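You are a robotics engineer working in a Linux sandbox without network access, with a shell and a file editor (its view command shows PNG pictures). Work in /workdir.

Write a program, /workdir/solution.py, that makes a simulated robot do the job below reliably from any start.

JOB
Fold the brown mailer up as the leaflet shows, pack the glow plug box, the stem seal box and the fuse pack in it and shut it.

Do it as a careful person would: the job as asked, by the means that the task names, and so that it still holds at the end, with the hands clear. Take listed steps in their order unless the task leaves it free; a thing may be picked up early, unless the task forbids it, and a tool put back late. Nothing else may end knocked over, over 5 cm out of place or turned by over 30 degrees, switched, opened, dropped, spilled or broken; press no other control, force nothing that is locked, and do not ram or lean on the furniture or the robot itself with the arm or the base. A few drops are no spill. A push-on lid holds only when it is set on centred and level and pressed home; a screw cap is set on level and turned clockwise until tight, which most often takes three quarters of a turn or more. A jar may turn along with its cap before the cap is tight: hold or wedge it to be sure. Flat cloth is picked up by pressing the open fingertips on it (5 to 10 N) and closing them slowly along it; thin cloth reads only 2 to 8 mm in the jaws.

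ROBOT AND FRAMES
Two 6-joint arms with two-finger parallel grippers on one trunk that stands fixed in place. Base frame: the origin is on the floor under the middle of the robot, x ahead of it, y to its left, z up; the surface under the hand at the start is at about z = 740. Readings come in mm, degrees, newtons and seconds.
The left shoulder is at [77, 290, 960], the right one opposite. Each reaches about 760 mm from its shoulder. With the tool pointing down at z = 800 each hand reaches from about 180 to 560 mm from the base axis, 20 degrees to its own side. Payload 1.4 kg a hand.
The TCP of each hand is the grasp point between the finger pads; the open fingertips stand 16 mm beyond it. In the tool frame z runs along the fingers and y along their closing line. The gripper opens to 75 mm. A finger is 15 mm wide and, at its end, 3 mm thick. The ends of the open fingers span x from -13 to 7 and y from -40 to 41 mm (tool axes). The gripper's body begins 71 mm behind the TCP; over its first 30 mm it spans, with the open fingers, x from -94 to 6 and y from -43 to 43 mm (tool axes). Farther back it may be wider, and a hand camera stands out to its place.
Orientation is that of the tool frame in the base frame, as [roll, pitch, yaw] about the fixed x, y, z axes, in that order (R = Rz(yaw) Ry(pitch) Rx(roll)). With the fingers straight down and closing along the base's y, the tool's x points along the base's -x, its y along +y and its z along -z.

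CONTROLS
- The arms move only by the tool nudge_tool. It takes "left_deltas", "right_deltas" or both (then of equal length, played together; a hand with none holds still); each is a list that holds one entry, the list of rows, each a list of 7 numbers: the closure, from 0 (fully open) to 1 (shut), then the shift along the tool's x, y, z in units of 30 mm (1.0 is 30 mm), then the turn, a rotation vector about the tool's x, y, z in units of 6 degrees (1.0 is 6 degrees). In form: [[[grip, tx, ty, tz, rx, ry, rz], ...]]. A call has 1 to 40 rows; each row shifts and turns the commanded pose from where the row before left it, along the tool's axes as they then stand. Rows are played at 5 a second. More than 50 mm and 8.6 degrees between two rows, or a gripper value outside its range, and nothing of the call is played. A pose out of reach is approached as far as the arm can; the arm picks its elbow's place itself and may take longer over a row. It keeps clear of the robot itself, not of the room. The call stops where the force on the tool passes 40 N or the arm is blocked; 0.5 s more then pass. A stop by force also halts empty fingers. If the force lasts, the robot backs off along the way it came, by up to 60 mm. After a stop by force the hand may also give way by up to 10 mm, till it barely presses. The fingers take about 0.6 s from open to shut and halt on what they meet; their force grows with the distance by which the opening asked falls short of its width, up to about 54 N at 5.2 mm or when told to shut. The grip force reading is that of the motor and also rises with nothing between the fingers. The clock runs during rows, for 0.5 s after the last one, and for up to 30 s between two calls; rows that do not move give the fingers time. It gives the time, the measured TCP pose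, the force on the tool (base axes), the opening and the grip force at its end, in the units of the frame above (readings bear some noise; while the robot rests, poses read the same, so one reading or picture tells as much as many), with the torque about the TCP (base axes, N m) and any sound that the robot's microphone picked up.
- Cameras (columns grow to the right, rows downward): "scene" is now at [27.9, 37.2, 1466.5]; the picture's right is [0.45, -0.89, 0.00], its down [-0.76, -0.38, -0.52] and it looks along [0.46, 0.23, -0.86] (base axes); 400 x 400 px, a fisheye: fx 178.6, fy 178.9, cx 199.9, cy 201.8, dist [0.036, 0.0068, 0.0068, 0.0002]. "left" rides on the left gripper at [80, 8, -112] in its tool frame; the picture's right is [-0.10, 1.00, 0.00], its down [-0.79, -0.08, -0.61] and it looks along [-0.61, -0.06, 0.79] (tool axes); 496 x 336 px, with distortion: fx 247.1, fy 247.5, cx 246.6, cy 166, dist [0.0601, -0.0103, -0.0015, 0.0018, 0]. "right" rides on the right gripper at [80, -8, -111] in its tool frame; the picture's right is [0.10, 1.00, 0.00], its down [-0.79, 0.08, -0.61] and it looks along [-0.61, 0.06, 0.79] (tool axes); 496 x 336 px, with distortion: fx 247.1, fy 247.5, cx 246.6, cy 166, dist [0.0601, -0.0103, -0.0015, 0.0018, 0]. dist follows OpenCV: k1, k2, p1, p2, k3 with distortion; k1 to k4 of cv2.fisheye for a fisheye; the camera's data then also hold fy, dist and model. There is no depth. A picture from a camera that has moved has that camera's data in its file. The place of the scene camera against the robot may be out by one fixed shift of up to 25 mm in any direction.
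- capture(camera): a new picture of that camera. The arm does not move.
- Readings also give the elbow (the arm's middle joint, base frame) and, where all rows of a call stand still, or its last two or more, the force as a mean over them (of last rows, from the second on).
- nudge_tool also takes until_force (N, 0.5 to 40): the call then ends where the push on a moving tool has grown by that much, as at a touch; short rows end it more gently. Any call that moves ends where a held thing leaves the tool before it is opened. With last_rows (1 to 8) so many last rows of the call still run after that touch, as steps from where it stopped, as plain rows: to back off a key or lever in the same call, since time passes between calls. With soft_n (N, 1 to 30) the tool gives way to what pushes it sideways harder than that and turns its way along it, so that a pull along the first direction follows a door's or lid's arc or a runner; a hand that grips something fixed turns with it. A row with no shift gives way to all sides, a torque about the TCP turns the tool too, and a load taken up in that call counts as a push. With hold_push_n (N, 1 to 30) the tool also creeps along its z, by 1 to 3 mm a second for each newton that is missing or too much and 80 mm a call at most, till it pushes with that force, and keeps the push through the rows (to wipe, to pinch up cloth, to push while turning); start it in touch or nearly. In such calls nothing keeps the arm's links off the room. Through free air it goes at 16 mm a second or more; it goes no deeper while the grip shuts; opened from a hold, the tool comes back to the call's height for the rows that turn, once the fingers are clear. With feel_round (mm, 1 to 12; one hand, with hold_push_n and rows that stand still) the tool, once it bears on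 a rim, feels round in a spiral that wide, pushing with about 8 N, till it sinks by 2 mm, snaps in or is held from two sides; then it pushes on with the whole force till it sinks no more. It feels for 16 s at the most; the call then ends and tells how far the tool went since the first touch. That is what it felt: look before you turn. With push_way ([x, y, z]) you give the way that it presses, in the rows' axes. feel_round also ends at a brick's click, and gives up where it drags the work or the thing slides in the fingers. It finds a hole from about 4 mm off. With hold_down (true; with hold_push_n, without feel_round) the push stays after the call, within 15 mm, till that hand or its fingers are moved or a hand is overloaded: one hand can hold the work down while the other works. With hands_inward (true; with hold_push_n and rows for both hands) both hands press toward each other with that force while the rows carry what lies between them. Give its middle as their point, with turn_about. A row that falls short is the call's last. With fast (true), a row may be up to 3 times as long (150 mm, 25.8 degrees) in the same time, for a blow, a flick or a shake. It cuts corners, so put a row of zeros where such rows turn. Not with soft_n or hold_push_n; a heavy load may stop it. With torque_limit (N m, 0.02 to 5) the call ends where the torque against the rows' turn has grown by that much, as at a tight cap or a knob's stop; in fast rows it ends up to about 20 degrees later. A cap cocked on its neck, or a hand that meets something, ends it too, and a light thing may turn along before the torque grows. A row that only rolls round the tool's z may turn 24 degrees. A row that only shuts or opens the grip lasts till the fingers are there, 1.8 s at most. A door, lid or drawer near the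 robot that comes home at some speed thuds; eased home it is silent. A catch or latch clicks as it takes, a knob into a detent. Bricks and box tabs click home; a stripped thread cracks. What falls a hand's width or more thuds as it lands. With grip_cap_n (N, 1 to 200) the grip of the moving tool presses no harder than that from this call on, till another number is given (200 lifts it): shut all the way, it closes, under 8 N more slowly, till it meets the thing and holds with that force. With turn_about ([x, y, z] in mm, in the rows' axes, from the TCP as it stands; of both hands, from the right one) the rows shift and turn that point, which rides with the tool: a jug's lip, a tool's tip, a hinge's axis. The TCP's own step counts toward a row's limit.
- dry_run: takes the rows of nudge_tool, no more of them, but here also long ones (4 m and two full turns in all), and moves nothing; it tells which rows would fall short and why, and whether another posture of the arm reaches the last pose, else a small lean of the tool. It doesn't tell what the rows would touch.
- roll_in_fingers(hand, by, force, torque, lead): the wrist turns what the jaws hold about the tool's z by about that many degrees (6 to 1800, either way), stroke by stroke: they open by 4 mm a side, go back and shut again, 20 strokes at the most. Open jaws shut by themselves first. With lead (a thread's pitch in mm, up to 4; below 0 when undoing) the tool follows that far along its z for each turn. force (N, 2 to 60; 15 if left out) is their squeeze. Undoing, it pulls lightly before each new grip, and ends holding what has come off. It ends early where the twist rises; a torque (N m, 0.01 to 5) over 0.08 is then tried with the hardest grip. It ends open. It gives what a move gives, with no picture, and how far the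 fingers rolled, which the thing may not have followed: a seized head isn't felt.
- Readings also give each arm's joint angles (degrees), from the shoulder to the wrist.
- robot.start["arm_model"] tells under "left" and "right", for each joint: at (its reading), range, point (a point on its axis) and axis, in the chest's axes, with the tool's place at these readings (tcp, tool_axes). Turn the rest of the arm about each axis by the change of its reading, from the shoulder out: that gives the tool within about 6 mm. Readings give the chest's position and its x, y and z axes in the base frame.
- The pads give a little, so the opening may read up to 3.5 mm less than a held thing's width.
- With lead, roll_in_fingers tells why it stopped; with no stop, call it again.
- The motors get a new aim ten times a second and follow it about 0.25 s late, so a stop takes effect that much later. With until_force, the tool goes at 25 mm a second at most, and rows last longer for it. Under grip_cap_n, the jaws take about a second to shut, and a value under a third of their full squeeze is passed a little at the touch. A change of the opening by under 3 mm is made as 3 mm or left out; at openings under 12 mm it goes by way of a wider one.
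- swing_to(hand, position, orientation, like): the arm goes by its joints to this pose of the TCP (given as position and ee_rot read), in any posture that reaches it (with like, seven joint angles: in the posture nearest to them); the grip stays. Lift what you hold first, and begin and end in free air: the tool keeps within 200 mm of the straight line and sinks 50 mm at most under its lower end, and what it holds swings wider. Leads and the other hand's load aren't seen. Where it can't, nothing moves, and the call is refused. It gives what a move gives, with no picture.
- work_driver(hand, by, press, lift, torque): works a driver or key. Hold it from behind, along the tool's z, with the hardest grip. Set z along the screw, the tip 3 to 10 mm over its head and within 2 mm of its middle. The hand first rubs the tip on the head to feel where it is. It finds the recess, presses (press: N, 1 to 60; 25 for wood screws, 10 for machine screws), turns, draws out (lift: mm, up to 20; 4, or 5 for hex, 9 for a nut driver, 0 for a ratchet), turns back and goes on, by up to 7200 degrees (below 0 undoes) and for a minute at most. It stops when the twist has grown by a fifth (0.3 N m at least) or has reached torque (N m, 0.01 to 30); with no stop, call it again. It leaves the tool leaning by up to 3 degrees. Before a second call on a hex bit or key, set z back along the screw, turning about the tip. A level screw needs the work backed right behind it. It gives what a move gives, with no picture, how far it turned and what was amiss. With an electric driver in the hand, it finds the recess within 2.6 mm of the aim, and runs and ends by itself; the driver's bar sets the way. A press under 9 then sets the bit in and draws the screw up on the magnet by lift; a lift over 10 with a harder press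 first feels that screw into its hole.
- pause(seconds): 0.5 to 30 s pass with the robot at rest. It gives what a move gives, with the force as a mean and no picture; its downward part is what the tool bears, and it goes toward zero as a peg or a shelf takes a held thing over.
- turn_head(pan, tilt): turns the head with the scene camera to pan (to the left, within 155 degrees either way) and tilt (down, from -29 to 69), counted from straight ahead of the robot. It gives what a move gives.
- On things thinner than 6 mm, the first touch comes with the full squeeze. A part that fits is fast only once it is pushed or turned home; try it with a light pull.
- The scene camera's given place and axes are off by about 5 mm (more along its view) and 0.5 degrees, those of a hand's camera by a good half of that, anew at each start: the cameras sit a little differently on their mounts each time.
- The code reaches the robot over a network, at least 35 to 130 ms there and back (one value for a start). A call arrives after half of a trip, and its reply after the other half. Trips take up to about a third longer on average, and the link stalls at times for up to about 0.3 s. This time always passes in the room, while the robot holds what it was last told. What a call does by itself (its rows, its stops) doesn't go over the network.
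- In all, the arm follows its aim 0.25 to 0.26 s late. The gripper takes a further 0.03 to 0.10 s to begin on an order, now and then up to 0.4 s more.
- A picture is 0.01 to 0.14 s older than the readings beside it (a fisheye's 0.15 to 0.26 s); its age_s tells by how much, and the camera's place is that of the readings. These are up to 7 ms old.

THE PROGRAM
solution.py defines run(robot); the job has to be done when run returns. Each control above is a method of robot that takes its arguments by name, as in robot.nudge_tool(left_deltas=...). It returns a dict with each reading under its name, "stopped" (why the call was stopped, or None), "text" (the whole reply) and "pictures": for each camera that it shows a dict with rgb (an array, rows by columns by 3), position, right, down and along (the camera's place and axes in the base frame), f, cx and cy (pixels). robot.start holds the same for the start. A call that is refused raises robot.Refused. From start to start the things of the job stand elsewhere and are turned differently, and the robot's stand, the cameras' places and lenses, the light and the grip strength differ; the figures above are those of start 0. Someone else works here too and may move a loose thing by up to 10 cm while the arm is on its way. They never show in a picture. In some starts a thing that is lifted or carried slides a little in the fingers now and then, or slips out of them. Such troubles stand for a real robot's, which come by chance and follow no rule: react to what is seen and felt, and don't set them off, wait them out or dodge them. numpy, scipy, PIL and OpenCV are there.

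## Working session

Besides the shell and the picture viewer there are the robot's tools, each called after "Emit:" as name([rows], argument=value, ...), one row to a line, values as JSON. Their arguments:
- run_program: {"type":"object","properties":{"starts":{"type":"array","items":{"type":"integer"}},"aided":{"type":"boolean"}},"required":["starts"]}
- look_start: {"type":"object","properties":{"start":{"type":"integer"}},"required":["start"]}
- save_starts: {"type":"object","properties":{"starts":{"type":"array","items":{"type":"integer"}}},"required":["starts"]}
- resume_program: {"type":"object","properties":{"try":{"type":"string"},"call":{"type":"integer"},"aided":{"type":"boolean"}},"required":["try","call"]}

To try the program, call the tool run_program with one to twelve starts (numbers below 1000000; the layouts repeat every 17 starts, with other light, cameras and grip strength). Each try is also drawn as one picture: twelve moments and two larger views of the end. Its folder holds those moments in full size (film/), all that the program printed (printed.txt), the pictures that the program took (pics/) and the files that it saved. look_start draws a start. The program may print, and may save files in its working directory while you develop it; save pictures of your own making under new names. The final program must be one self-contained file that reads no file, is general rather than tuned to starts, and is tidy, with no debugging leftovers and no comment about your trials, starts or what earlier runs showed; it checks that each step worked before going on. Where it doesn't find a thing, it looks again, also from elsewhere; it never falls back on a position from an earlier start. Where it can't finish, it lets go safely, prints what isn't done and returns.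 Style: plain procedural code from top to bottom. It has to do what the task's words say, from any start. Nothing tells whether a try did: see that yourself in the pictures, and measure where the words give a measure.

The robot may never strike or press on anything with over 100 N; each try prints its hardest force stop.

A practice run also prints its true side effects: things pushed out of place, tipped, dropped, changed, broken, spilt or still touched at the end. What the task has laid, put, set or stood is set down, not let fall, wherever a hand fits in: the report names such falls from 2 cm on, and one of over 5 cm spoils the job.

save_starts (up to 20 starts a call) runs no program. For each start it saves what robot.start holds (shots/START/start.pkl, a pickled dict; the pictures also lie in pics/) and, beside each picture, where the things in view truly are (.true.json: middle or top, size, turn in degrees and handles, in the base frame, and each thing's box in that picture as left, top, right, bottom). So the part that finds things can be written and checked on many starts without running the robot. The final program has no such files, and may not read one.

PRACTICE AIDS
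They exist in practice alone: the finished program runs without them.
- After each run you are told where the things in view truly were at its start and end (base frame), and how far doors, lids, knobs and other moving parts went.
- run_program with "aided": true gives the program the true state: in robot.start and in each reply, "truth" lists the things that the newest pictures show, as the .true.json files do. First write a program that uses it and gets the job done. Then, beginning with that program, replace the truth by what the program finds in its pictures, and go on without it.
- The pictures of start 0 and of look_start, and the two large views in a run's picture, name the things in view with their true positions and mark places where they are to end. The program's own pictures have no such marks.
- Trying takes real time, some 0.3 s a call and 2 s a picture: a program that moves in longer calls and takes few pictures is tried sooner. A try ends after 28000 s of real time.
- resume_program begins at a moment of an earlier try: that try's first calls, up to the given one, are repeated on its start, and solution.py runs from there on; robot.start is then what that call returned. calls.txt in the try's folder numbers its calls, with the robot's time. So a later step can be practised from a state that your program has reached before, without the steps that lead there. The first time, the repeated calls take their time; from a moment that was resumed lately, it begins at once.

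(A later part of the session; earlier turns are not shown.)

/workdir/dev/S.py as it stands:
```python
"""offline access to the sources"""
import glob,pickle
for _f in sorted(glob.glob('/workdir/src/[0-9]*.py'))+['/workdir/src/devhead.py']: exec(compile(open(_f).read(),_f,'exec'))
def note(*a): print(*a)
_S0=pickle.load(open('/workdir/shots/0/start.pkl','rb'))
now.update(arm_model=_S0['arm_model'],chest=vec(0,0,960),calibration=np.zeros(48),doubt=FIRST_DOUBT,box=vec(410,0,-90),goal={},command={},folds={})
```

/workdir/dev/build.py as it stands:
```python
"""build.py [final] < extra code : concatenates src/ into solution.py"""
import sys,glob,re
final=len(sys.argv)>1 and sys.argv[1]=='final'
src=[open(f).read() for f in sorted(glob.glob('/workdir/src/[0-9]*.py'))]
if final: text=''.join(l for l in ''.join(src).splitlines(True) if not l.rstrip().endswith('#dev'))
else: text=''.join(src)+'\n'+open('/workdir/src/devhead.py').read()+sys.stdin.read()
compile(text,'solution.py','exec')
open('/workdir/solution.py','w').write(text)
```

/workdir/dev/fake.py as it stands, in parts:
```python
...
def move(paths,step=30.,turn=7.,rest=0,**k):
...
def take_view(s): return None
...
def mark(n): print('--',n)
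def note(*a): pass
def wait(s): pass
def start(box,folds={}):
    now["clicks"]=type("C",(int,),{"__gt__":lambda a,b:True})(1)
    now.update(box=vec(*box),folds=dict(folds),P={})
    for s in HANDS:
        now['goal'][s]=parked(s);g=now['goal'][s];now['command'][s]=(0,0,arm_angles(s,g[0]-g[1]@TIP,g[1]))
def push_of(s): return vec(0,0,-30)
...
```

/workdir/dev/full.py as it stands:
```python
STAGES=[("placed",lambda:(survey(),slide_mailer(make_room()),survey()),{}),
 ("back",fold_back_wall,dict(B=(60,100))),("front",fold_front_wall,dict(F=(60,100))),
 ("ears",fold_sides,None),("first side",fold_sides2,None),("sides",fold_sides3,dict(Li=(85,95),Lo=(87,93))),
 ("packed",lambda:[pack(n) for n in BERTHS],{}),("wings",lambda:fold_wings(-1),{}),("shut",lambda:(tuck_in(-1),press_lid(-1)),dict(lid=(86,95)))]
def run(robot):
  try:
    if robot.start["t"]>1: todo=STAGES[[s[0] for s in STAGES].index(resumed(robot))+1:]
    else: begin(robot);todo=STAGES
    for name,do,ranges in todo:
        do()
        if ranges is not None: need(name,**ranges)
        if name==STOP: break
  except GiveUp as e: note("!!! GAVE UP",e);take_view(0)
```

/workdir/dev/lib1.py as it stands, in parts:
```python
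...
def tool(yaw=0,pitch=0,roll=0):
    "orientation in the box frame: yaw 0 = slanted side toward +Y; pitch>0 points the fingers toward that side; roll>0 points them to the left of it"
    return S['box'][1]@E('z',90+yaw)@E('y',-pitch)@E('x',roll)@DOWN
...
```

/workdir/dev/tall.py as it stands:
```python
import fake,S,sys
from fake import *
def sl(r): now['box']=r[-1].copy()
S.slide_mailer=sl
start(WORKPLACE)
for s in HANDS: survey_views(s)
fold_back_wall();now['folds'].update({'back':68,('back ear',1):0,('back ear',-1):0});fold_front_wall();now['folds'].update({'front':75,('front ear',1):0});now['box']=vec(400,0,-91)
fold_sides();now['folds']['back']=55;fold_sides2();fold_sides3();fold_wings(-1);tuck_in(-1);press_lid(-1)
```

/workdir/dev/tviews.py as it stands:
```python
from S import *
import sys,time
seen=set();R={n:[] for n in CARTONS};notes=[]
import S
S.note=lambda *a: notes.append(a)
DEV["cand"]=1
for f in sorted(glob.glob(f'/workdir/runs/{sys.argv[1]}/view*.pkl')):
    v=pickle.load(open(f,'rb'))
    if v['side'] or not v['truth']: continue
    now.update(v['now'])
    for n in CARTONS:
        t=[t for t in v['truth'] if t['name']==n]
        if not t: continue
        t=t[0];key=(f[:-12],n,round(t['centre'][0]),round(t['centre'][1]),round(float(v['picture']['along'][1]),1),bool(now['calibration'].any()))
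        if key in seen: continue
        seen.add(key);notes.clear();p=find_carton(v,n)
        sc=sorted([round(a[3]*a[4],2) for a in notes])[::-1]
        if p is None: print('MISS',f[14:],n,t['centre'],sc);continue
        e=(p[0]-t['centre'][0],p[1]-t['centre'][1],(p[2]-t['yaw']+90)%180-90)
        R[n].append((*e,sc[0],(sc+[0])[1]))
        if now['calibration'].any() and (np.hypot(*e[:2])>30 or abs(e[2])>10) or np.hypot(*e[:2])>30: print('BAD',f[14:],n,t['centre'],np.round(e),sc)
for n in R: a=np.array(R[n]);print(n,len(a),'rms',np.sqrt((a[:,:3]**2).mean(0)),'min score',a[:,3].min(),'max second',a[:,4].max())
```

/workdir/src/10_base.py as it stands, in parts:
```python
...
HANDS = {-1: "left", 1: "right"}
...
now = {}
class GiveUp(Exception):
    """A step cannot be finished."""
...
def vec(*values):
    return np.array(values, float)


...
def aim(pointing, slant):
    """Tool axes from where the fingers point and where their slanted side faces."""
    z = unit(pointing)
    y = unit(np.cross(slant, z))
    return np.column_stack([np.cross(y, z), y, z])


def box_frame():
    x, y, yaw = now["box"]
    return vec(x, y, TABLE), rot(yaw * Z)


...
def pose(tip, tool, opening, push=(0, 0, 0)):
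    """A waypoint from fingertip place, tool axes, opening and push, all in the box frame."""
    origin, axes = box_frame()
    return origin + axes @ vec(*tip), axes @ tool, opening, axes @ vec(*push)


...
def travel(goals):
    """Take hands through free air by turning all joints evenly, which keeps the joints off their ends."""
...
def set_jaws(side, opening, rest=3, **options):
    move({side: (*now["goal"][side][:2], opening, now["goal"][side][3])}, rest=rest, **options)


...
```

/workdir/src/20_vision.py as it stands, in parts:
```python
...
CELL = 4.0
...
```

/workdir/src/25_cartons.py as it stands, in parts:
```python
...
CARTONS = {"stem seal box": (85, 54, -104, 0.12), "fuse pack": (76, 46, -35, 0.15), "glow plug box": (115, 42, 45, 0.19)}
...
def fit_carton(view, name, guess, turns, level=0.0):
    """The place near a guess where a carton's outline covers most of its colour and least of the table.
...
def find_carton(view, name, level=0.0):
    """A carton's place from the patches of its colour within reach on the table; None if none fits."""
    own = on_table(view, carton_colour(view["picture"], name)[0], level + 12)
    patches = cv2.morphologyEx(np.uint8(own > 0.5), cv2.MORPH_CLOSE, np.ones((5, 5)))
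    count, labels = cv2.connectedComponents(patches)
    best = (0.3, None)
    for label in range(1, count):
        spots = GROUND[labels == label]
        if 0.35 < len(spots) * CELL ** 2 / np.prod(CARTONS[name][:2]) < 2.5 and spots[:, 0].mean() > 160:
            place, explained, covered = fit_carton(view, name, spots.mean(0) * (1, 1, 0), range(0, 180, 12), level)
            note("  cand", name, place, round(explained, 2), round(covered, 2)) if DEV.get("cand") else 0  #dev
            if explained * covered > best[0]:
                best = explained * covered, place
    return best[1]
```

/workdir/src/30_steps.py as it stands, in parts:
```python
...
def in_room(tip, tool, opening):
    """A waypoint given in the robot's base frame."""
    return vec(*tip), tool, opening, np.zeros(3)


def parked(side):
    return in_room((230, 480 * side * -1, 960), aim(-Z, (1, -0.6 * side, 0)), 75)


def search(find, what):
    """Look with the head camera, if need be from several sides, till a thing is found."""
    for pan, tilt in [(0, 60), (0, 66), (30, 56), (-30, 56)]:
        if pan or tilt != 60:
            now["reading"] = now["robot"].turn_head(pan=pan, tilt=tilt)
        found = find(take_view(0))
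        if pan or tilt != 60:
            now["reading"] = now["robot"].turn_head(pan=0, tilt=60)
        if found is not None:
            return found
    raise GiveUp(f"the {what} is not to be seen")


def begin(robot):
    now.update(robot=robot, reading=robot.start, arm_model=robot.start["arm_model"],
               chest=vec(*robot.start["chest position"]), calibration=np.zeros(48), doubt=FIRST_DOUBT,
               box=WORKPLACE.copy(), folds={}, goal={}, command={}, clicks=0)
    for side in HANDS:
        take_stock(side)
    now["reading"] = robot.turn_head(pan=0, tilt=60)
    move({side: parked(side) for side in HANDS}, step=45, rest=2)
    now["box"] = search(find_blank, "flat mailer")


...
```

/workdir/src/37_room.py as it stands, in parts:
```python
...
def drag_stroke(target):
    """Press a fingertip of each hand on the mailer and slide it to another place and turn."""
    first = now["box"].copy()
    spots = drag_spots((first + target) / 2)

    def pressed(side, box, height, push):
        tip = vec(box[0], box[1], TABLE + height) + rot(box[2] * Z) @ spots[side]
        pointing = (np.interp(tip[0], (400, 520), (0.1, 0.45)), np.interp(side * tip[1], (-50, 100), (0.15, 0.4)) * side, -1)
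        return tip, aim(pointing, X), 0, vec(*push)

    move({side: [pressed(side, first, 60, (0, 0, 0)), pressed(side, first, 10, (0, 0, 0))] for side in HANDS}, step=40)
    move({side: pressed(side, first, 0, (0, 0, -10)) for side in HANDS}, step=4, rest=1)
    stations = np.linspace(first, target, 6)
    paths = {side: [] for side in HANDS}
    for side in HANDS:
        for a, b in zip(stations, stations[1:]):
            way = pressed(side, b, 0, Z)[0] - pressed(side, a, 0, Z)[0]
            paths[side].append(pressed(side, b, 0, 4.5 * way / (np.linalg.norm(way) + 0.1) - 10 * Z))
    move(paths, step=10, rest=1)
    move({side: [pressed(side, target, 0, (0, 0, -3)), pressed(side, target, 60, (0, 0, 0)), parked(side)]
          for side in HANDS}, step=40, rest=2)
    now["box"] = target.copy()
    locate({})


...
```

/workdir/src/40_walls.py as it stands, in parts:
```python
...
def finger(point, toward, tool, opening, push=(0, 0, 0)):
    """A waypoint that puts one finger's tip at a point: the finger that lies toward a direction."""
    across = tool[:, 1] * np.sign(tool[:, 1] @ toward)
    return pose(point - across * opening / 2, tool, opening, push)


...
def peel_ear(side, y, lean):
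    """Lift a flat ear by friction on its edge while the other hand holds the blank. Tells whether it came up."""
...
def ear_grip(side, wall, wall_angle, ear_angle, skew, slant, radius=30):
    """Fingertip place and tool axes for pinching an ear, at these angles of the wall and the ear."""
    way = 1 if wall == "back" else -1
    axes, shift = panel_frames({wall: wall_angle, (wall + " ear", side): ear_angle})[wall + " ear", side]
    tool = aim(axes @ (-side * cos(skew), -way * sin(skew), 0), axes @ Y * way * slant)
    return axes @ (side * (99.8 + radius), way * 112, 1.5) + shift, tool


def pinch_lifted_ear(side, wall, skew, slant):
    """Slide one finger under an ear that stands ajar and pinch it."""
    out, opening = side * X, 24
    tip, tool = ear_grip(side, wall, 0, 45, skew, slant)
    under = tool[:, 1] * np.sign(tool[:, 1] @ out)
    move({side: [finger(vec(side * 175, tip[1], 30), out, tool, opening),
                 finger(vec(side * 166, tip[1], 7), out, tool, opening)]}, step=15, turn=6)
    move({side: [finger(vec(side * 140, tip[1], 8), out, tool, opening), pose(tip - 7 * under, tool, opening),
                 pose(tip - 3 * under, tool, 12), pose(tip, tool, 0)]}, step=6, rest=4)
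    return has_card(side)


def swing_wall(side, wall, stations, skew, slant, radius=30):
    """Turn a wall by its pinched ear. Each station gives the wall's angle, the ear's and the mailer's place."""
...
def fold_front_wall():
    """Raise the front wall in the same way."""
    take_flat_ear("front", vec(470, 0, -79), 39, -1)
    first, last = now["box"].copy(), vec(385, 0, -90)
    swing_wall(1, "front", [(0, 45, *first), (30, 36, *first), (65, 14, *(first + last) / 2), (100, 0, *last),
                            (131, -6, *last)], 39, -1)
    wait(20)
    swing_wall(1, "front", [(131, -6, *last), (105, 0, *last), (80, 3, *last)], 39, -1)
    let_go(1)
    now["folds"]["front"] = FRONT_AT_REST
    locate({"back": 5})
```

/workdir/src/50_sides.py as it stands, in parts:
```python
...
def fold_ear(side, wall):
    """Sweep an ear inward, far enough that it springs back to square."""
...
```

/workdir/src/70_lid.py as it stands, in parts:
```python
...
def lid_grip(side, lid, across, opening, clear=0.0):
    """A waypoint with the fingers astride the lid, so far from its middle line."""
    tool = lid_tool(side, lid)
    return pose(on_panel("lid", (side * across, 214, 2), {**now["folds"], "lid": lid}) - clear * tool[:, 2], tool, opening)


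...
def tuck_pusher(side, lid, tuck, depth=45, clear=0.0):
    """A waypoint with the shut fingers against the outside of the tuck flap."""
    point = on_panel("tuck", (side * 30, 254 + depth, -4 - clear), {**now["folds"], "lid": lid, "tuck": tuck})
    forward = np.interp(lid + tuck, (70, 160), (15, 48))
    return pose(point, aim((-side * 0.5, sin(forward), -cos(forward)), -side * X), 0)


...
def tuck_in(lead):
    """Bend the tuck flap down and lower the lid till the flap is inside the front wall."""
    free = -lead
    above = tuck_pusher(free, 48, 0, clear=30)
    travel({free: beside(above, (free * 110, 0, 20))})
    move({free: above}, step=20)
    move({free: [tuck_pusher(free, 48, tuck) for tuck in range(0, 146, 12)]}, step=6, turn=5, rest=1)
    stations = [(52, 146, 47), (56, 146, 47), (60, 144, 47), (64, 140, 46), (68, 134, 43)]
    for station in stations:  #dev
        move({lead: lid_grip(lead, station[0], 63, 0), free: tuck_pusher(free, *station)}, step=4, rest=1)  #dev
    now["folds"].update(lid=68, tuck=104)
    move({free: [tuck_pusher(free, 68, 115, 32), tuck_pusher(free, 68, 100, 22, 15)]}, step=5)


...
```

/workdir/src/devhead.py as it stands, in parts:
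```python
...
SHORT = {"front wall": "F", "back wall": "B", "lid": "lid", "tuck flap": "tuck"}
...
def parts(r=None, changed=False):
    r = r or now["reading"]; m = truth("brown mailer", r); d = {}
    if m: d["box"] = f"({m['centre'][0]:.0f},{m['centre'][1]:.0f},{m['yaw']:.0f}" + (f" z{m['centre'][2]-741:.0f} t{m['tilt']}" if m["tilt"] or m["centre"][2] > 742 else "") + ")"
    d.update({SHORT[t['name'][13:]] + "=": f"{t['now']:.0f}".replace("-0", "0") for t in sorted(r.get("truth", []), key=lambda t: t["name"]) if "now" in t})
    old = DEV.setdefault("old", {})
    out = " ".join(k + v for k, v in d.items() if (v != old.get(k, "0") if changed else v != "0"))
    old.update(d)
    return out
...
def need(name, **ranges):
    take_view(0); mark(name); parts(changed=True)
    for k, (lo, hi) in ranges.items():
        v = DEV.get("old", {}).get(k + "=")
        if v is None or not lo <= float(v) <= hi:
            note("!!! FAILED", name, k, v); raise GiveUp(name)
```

```bash
cd /workdir/dev; for sw in 0 12 18 24; do sed -i -E "s/swing = np.interp\(angle, \(20, 90, 150\), \([0-9]+, 30, 46\)\)/swing = np.interp(angle, (20, 90, 150), ($sw, 30, 46))/" ../src/50_sides.py; cat > t.py <<'E'
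from fake import *
start((400,0,-91),{'back':68,'front':88})
fold_ear(-1,'back')
E
echo "swing $sw"; python3 t.py | head -3; done; sed -i -E "s/swing = np.interp\(angle, \(20, 90, 150\), \([0-9]+, 30, 46\)\)/swing = np.interp(angle, (20, 90, 150), (18, 30, 46))/" ../src/50_sides.py
```

```text
swing 0
fold_ear:54  l LEAF(-7, 'body')
fold_ear:55  l LEAF(1, 'body') back ear-:4fin-
fold_ear:57  l wing-:0body
swing 12
fold_ear:54  l LEAF(10, 'body') back ear-:6fin-
fold_ear:55  l LEAF(18, 'body') back ear-:1fin-
fold_ear:57  l wing-:0body
swing 18
fold_ear:54  l LEAF(19, 'body') back ear-:4fin-
fold_ear:55  l back ear-:0fin-
fold_ear:57  l wing-:0body
swing 24
fold_ear:54  l back ear-:2fin-
fold_ear:55  l back ear-:0fin-
fold_ear:57  l wing-:0body
```

```bash
cd /workdir/dev; sed -i -E "s/swing = np.interp\(angle, \(20, 90, 150\), \([0-9]+, 30, 46\)\)/swing = np.interp(angle, (20, 90, 150), (12, 30, 46))/; s/-24 if wall == \"front\" else -34/-24 if wall == \"front\" else -42/; s/travel\(\{side: beside\(start, \(side \* 110, 0, 70\)\)\}\)/travel({side: beside(start, (side * 110, -10, 70))})/" ../src/50_sides.py; cat > t.py <<'E'
from fake import *
for b in (68,55):
  start((400,0,-91),{'back':b,'front':88})
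  fold_ear(-1,'back')
E
python3 t.py
```

```text
fold_ear:54  l LEAF(5, 'body')
fold_ear:55  l LEAF(12, 'body') back ear-:0fin-
fold_ear:57  l wing-:0body
fold_ear:58  l wing-:0body
fold_ear:54  l LEAF(-2, 'body') back ear-:1fin-
fold_ear:55  l LEAF(5, 'body') back ear-:0fin-
```

```bash
cd /workdir/dev; sed -i -E "s/swing = np.interp\(angle, \(20, 90, 150\), \([0-9]+, 30, 46\)\)/swing = np.interp(angle, (20, 90, 150), (4, 30, 46))/; s/-24 if wall == \"front\" else -42/-24 if wall == \"front\" else -34/" ../src/50_sides.py; sed -i 's/vec(385, 0, -90)/vec(370, 0, -90)/' ../src/40_walls.py;  sed -i "s/now\['box'\]=vec(400,0,-91)/now['box']=vec(float(sys.argv[1]),0,-91)/" tall.py; python3 tall.py 400 > ../tmp/a.txt;  python3 tall.py 378 > ../tmp/b.txt; cat ../tmp/b.txt | cut -c1-130; echo; diff ../tmp/a.txt ../tmp/b.txt | grep '^<' | cut -c1-100
```

```text
pinch_lifted_ear:62  r z11
swing_wall:76  l z7
swing_wall:76  r z3
swing_wall:76  r z4
set_jaws:288  r front:5fin-
hold_front:29  r front:6fin+
fold_ear:55  l front ear-:5fin+
fold_ear:57  l front:0fin- front ear-:6fin-
fold_ear:58  l front:3fin- front ear-:5fin-
fold_ear:54  l LEAF(17, 'body')
fold_ear:55  l back ear-:3fin-
fold_ear:57  l front ear-:6body wing-:0body
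fold_ear:58  l front ear-:6body wing-:0body
set_jaws:288  l front:5fin-
hold_front:29  l front:5fin-
fold_ear:55  r front ear+:5fin-
fold_ear:57  r front:0fin+ front ear+:6fin+
fold_ear:58  r front:3fin+ front ear+:5fin+
fold_ear:55  r back ear+:3fin+
fold_ear:57  r front ear+:6body wing+:0body
fold_ear:58  r front ear+:6body wing+:0body
scoop_side:82  l front:5fin-
-- ('ears',)
clamp_ears:109  l back ear-:5fin-
clamp_ears:112  l back ear-:4fin-
clamp_ears:112  l back ear-:5fin-
clamp_ears:117  l back ear-:5fin-
roll_side:134  r inner+:0fin+
roll_side:137  r inner+:2fin- front ear+:4fin-
seat_tabs:151  r front ear+:0fin- outer+:0fin- top+:0fin- inner+:4fin- back ear+:1fin-
seat_tabs:152  r front ear+:0fin- back ear+:0fin- outer+:0fin- top+:0fin- inner+:5fin-
seat_tabs:153  r front ear+:1fin- back ear+:0fin- outer+:2fin- top+:0fin- inner+:0fin-
seat_tabs:155  r front ear+:1fin- back ear+:2fin- outer+:4fin- top+:4body inner+:5body
seat_tabs:156  r front ear+:0fin- back ear+:0fin- outer+:3body top+:1body inner+:3fin+
set_jaws:288  r front ear+:0fin- back ear+:0fin- outer+:0fin- top+:1body inner+:0fin+
set_jaws:288  r front ear+:0fin- back ear+:0fin- outer+:3body top+:1body inner+:3fin+
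set_jaws:288  r front ear+:4fin- back ear+:1fin- outer+:2fin- top+:0fin- inner+:2fin-
set_jaws:288  r front ear+:0fin- back ear+:0fin- outer+:3body top+:1body inner+:3fin+
set_jaws:288  r front ear+:4fin- back ear+:1fin- outer+:2fin- top+:0fin- inner+:2fin-
set_jaws:288  r front ear+:0fin- back ear+:0fin- outer+:3body top+:1body inner+:3fin+
seat_tabs:164  r top+:7body
fold_sides2:196  l wing-:1fin-
-- ('first side',)
roll_side:137  l front ear-:5fin+
seat_tabs:151  l front ear-:0fin+ outer-:0fin+ top-:0fin+ inner-:4fin+ back ear-:1fin+
seat_tabs:152  l front ear-:0fin+ back ear-:0fin+ outer-:0fin+ top-:0fin+ inner-:5fin+
seat_tabs:153  l front ear-:1fin+ back ear-:0fin+ outer-:2fin+ top-:0fin- inner-:0fin-
seat_tabs:155  l front ear-:1fin+ back ear-:2fin+ outer-:4fin+ top-:4body inner-:5body
seat_tabs:156  l front ear-:0fin+ back ear-:0fin+ outer-:3body top-:1body inner-:3fin-
set_jaws:288  l front ear-:0fin+ back ear-:0fin+ outer-:0fin+ top-:1body inner-:0fin-
set_jaws:288  l front ear-:0fin+ back ear-:0fin+ outer-:3body top-:1body inner-:3fin-
set_jaws:288  l front ear-:1fin+ back ear-:1fin+ outer-:2fin- top-:0fin- inner-:2fin-
set_jaws:288  l front ear-:0fin+ back ear-:0fin+ outer-:3body top-:1body inner-:3fin-
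set_jaws:288  l front ear-:1fin+ back ear-:1fin+ outer-:2fin- top-:0fin- inner-:2fin-
set_jaws:288  l front ear-:0fin+ back ear-:0fin+ outer-:3body top-:1body inner-:3fin-
seat_tabs:164  l top-:7body
pinch_lid:28  r wing+:4body
set_jaws:288  r wing+:0fin+
sweep_wing:38  l wing-:5fin+
sweep_wing:39  l wing-:1fin+
fold_wings:62  l wing-:1fin+
set_jaws:288  l lid:0fin- wing-:0fin-
set_jaws:288  r wing+:4body
sweep_wing:38  r wing+:5fin-
sweep_wing:39  r wing+:1fin-
fold_wings:69  l lid:0fin- wing-:0fin-
tuck_in:82  r tuck:0fin-
tuck_in:85  l lid:0fin- wing-:0fin- r tuck:3body
tuck_in:85  l lid:4fin- wing-:4fin- r tuck:0body
tuck_in:85  r tuck:4body
tuck_in:85  l m3j3
tuck_in:85  l m-5j3
tuck_in:87  r tuck:6fin-
-- tucked
set_jaws:288  l m-5j3
press_lid:96  l m-5j3
press_lid:99  r lid:0fin+ tuck:0fin+
set_jaws:288  r lid:0fin- tuck:0fin+
press_lid:102  r lid:0fin- tuck:0fin+

< fold_ear:54  l LEAF(-2, 'body')
< fold_ear:55  l LEAF(6, 'body') back ear-:3fin-
< tuck_in:85  l m8j3
< tuck_in:85  l m1j3
< set_jaws:288  l m1j3
< press_lid:96  l m1j3
```

```bash
cd /workdir; python3 - <<'E'
def sub(p,a,b):
    s=open(p).read(); assert a in s,(p,a); open(p,'w').write(s.replace(a,b))
sub('src/30_steps.py','''def search(find, what):
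    """Look with the head camera, if need be from several sides, till a thing is found."""
    for pan, tilt in [(0, 60), (0, 66), (30, 56), (-30, 56)]:
        if pan or tilt != 60:
            now["reading"] = now["robot"].turn_head(pan=pan, tilt=tilt)
        found = find(take_view(0))
        if pan or tilt != 60:
            now["reading"] = now["robot"].turn_head(pan=0, tilt=60)
        if found is not None:
            return found
    raise GiveUp(f"the {what} is not to be seen")
''','''def turn_head(pan=0, tilt=60):
    now["reading"] = now["robot"].turn_head(pan=pan, tilt=tilt)


def look_around():
    """Views of the table, one after the other: from the head, from the head turned aside, from the hands."""
    yield take_view(0)
    for pan, tilt in [(0, 66), (30, 56), (-30, 56)]:
        turn_head(pan, tilt)
        view = take_view(0)
        turn_head()
        yield view
    for side in HANDS:
        for tip, lean in [((330, -side * 380, 960), -0.2), ((480, -side * 340, 940), 0.15)]:
            travel({side: in_room(tip, aim((lean, 0, -1), X), 75)})
            view = take_view(side)
            travel({side: parked(side)})
            yield view


def search(find, what):
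    for view in look_around():
        found = find(view)
        if found is not None:
            return found
    raise GiveUp(f"the {what} is not to be seen")
''')
sub('src/30_steps.py','''    now["reading"] = robot.turn_head(pan=0, tilt=60)
''','''    turn_head()
''')
sub('src/25_cartons.py','''        if 0.35 < len(spots) * CELL ** 2 / np.prod(CARTONS[name][:2]) < 2.5 and spots[:, 0].mean() > 160:
            place, explained, covered = fit_carton(view, name, spots.mean(0) * (1, 1, 0), range(0, 180, 12), level)
''','''        x, y, _ = spots.mean(0)
        if 0.35 < len(spots) * CELL ** 2 / np.prod(CARTONS[name][:2]) < 2.5 and 160 < x < 800 and abs(y) < 640:
            place, explained, covered = fit_carton(view, name, vec(x, y, 0), range(0, 180, 12), level)
''')
sub('src/37_room.py','''    move({side: pressed(side, first, 0, (0, 0, -10)) for side in HANDS}, step=4, rest=1)
    stations = np.linspace(first, target, 6)
    paths = {side: [] for side in HANDS}
    for side in HANDS:
        for a, b in zip(stations, stations[1:]):
            way = pressed(side, b, 0, Z)[0] - pressed(side, a, 0, Z)[0]
            paths[side].append(pressed(side, b, 0, 4.5 * way / (np.linalg.norm(way) + 0.1) - 10 * Z))
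    move(paths, step=10, rest=1)
''','''    stations, heights = [first, first, *np.linspace(first, target, 6)], {side: 0.0 for side in HANDS}
    for a, b in zip(stations, stations[1:]):
        ways = {side: pressed(side, b, 0, Z)[0] - pressed(side, a, 0, Z)[0] for side in HANDS}
        move({side: pressed(side, b, heights[side], 5 * way / (np.linalg.norm(way) + 0.1) - 10 * Z)
              for side, way in ways.items()}, step=8, rest=1)
        for side in HANDS:
            heights[side] -= np.clip((12 + push_of(side)[2]) / 5, -3, 3)
''')
sub('src/40_walls.py','''    tip, tool = ear_grip(side, wall, 0, 45, skew, slant)
    under = tool[:, 1] * np.sign(tool[:, 1] @ out)
    move({side: [finger(vec(side * 175, tip[1], 30), out, tool, opening),
                 finger(vec(side * 166, tip[1], 7), out, tool, opening)]}, step=15, turn=6)
    move({side: [finger(vec(side * 140, tip[1], 8), out, tool, opening), pose(tip - 7 * under, tool, opening),
                 pose(tip - 3 * under, tool, 12), pose(tip, tool, 0)]}, step=6, rest=4)
''','''    tip, tool = ear_grip(side, wall, 0, 45, skew, slant)
    steep = ear_grip(side, wall, 0, 45, 21, slant)[1]
    under = tool[:, 1] * np.sign(tool[:, 1] @ out)
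    move({side: [finger(vec(side * 175, tip[1], 30), out, steep, opening),
                 finger(vec(side * 166, tip[1], 7), out, steep, opening)]}, step=15, turn=6)
    move({side: [finger(vec(side * 140, tip[1], 8), out, steep, opening), pose(tip - 7 * under, steep, opening),
                 pose(tip - 3 * under, steep, 12), pose(tip, tool, 12)]}, step=6, turn=5)
    set_jaws(side, 0, 4)
    note("moment", now["reading"]["right_moment"] @ box_frame()[1])  #dev
''')
sub('src/devhead.py','''        if v is None or not lo <= float(v) <= hi:''','''        if v is not None and k in seen and not lo <= float(v) <= hi:''')
sub('src/devhead.py','''    take_view(0); mark(name); parts(changed=True)
''','''    take_view(0); mark(name); parts(changed=True)
    seen = [SHORT[t['name'][13:]] for t in now["reading"].get("truth", []) if "now" in t]
''')
sub('src/70_lid.py','''    for station in stations:  #dev
        move({lead: lid_grip(lead, station[0], 63, 0), free: tuck_pusher(free, *station)}, step=4, rest=1)  #dev
''','''    for station in stations:
        move({lead: lid_grip(lead, station[0], 63, 0), free: tuck_pusher(free, *station)}, step=4, rest=1)
''')
E
cd dev; cat > t.py <<'E'
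from fake import *
start((470,0,-79),{'back':68})
peel_ear(1,-97,10);pinch_lifted_ear(1,'front',39,-1)
start((470,0,-79),{})
for s in HANDS:
  for tip, lean in [((330, -s * 380, 960), -0.2), ((480, -s * 340, 940), 0.15)]:
    travel({s: in_room(tip, aim((lean, 0, -1), X), 75)});travel({s:parked(s)})
E
sed -i 's/^def start(box,folds={}):/def start(box,folds={}):\n    now["reading"]={"right_moment":np.zeros(3)}/' fake.py; python3 t.py; cd ..; dev/lg.sh 060_start1707 80 190 | grep -E "^(park|carton|held|set )" | cut -c1-170
```

```text
<module>:7  l m1j3
<module>:7  l m4j3
<module>:7  r m1j3
<module>:7  r m4j3
carton fuse pack [227.7 -208.9 74.2] 0.87 0.92 [237, -204, 748] -105
held 45.4 -2.563000985938288
set [567.1 55.4 -1.5] 45.4 {'name': 'fuse pack', 'centre': [309, -402, 748], 'size': [76, 46, 17], 'yaw': 151, 'tilt': 0, 'foot_top_z': [740, 757]}
park fuse pack [301.6 -409.1 154] [500 -380 0] (15, 0) 36
carton fuse pack [298.6 -402.6 330.2] 0.79 0.99 [309, -402, 748] 151
held 45.4 -2.875769943736031
set [510.4 248.8 -2.7] 45.4 {'name': 'fuse pack', 'centre': [510, -379, 748], 'size': [76, 46, 17], 'yaw': -180, 'tilt': 0, 'foot_top_z': [740, 757]}
```

```bash
cd /workdir; sed -i 's/((330, -side \* 380, 960), -0.2)/((350, -side * 380, 930), -0.12)/' src/30_steps.py
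(echo 'STOP=None'; cat dev/full.py) | python3 dev/build.py
```

```text
(no output)
```

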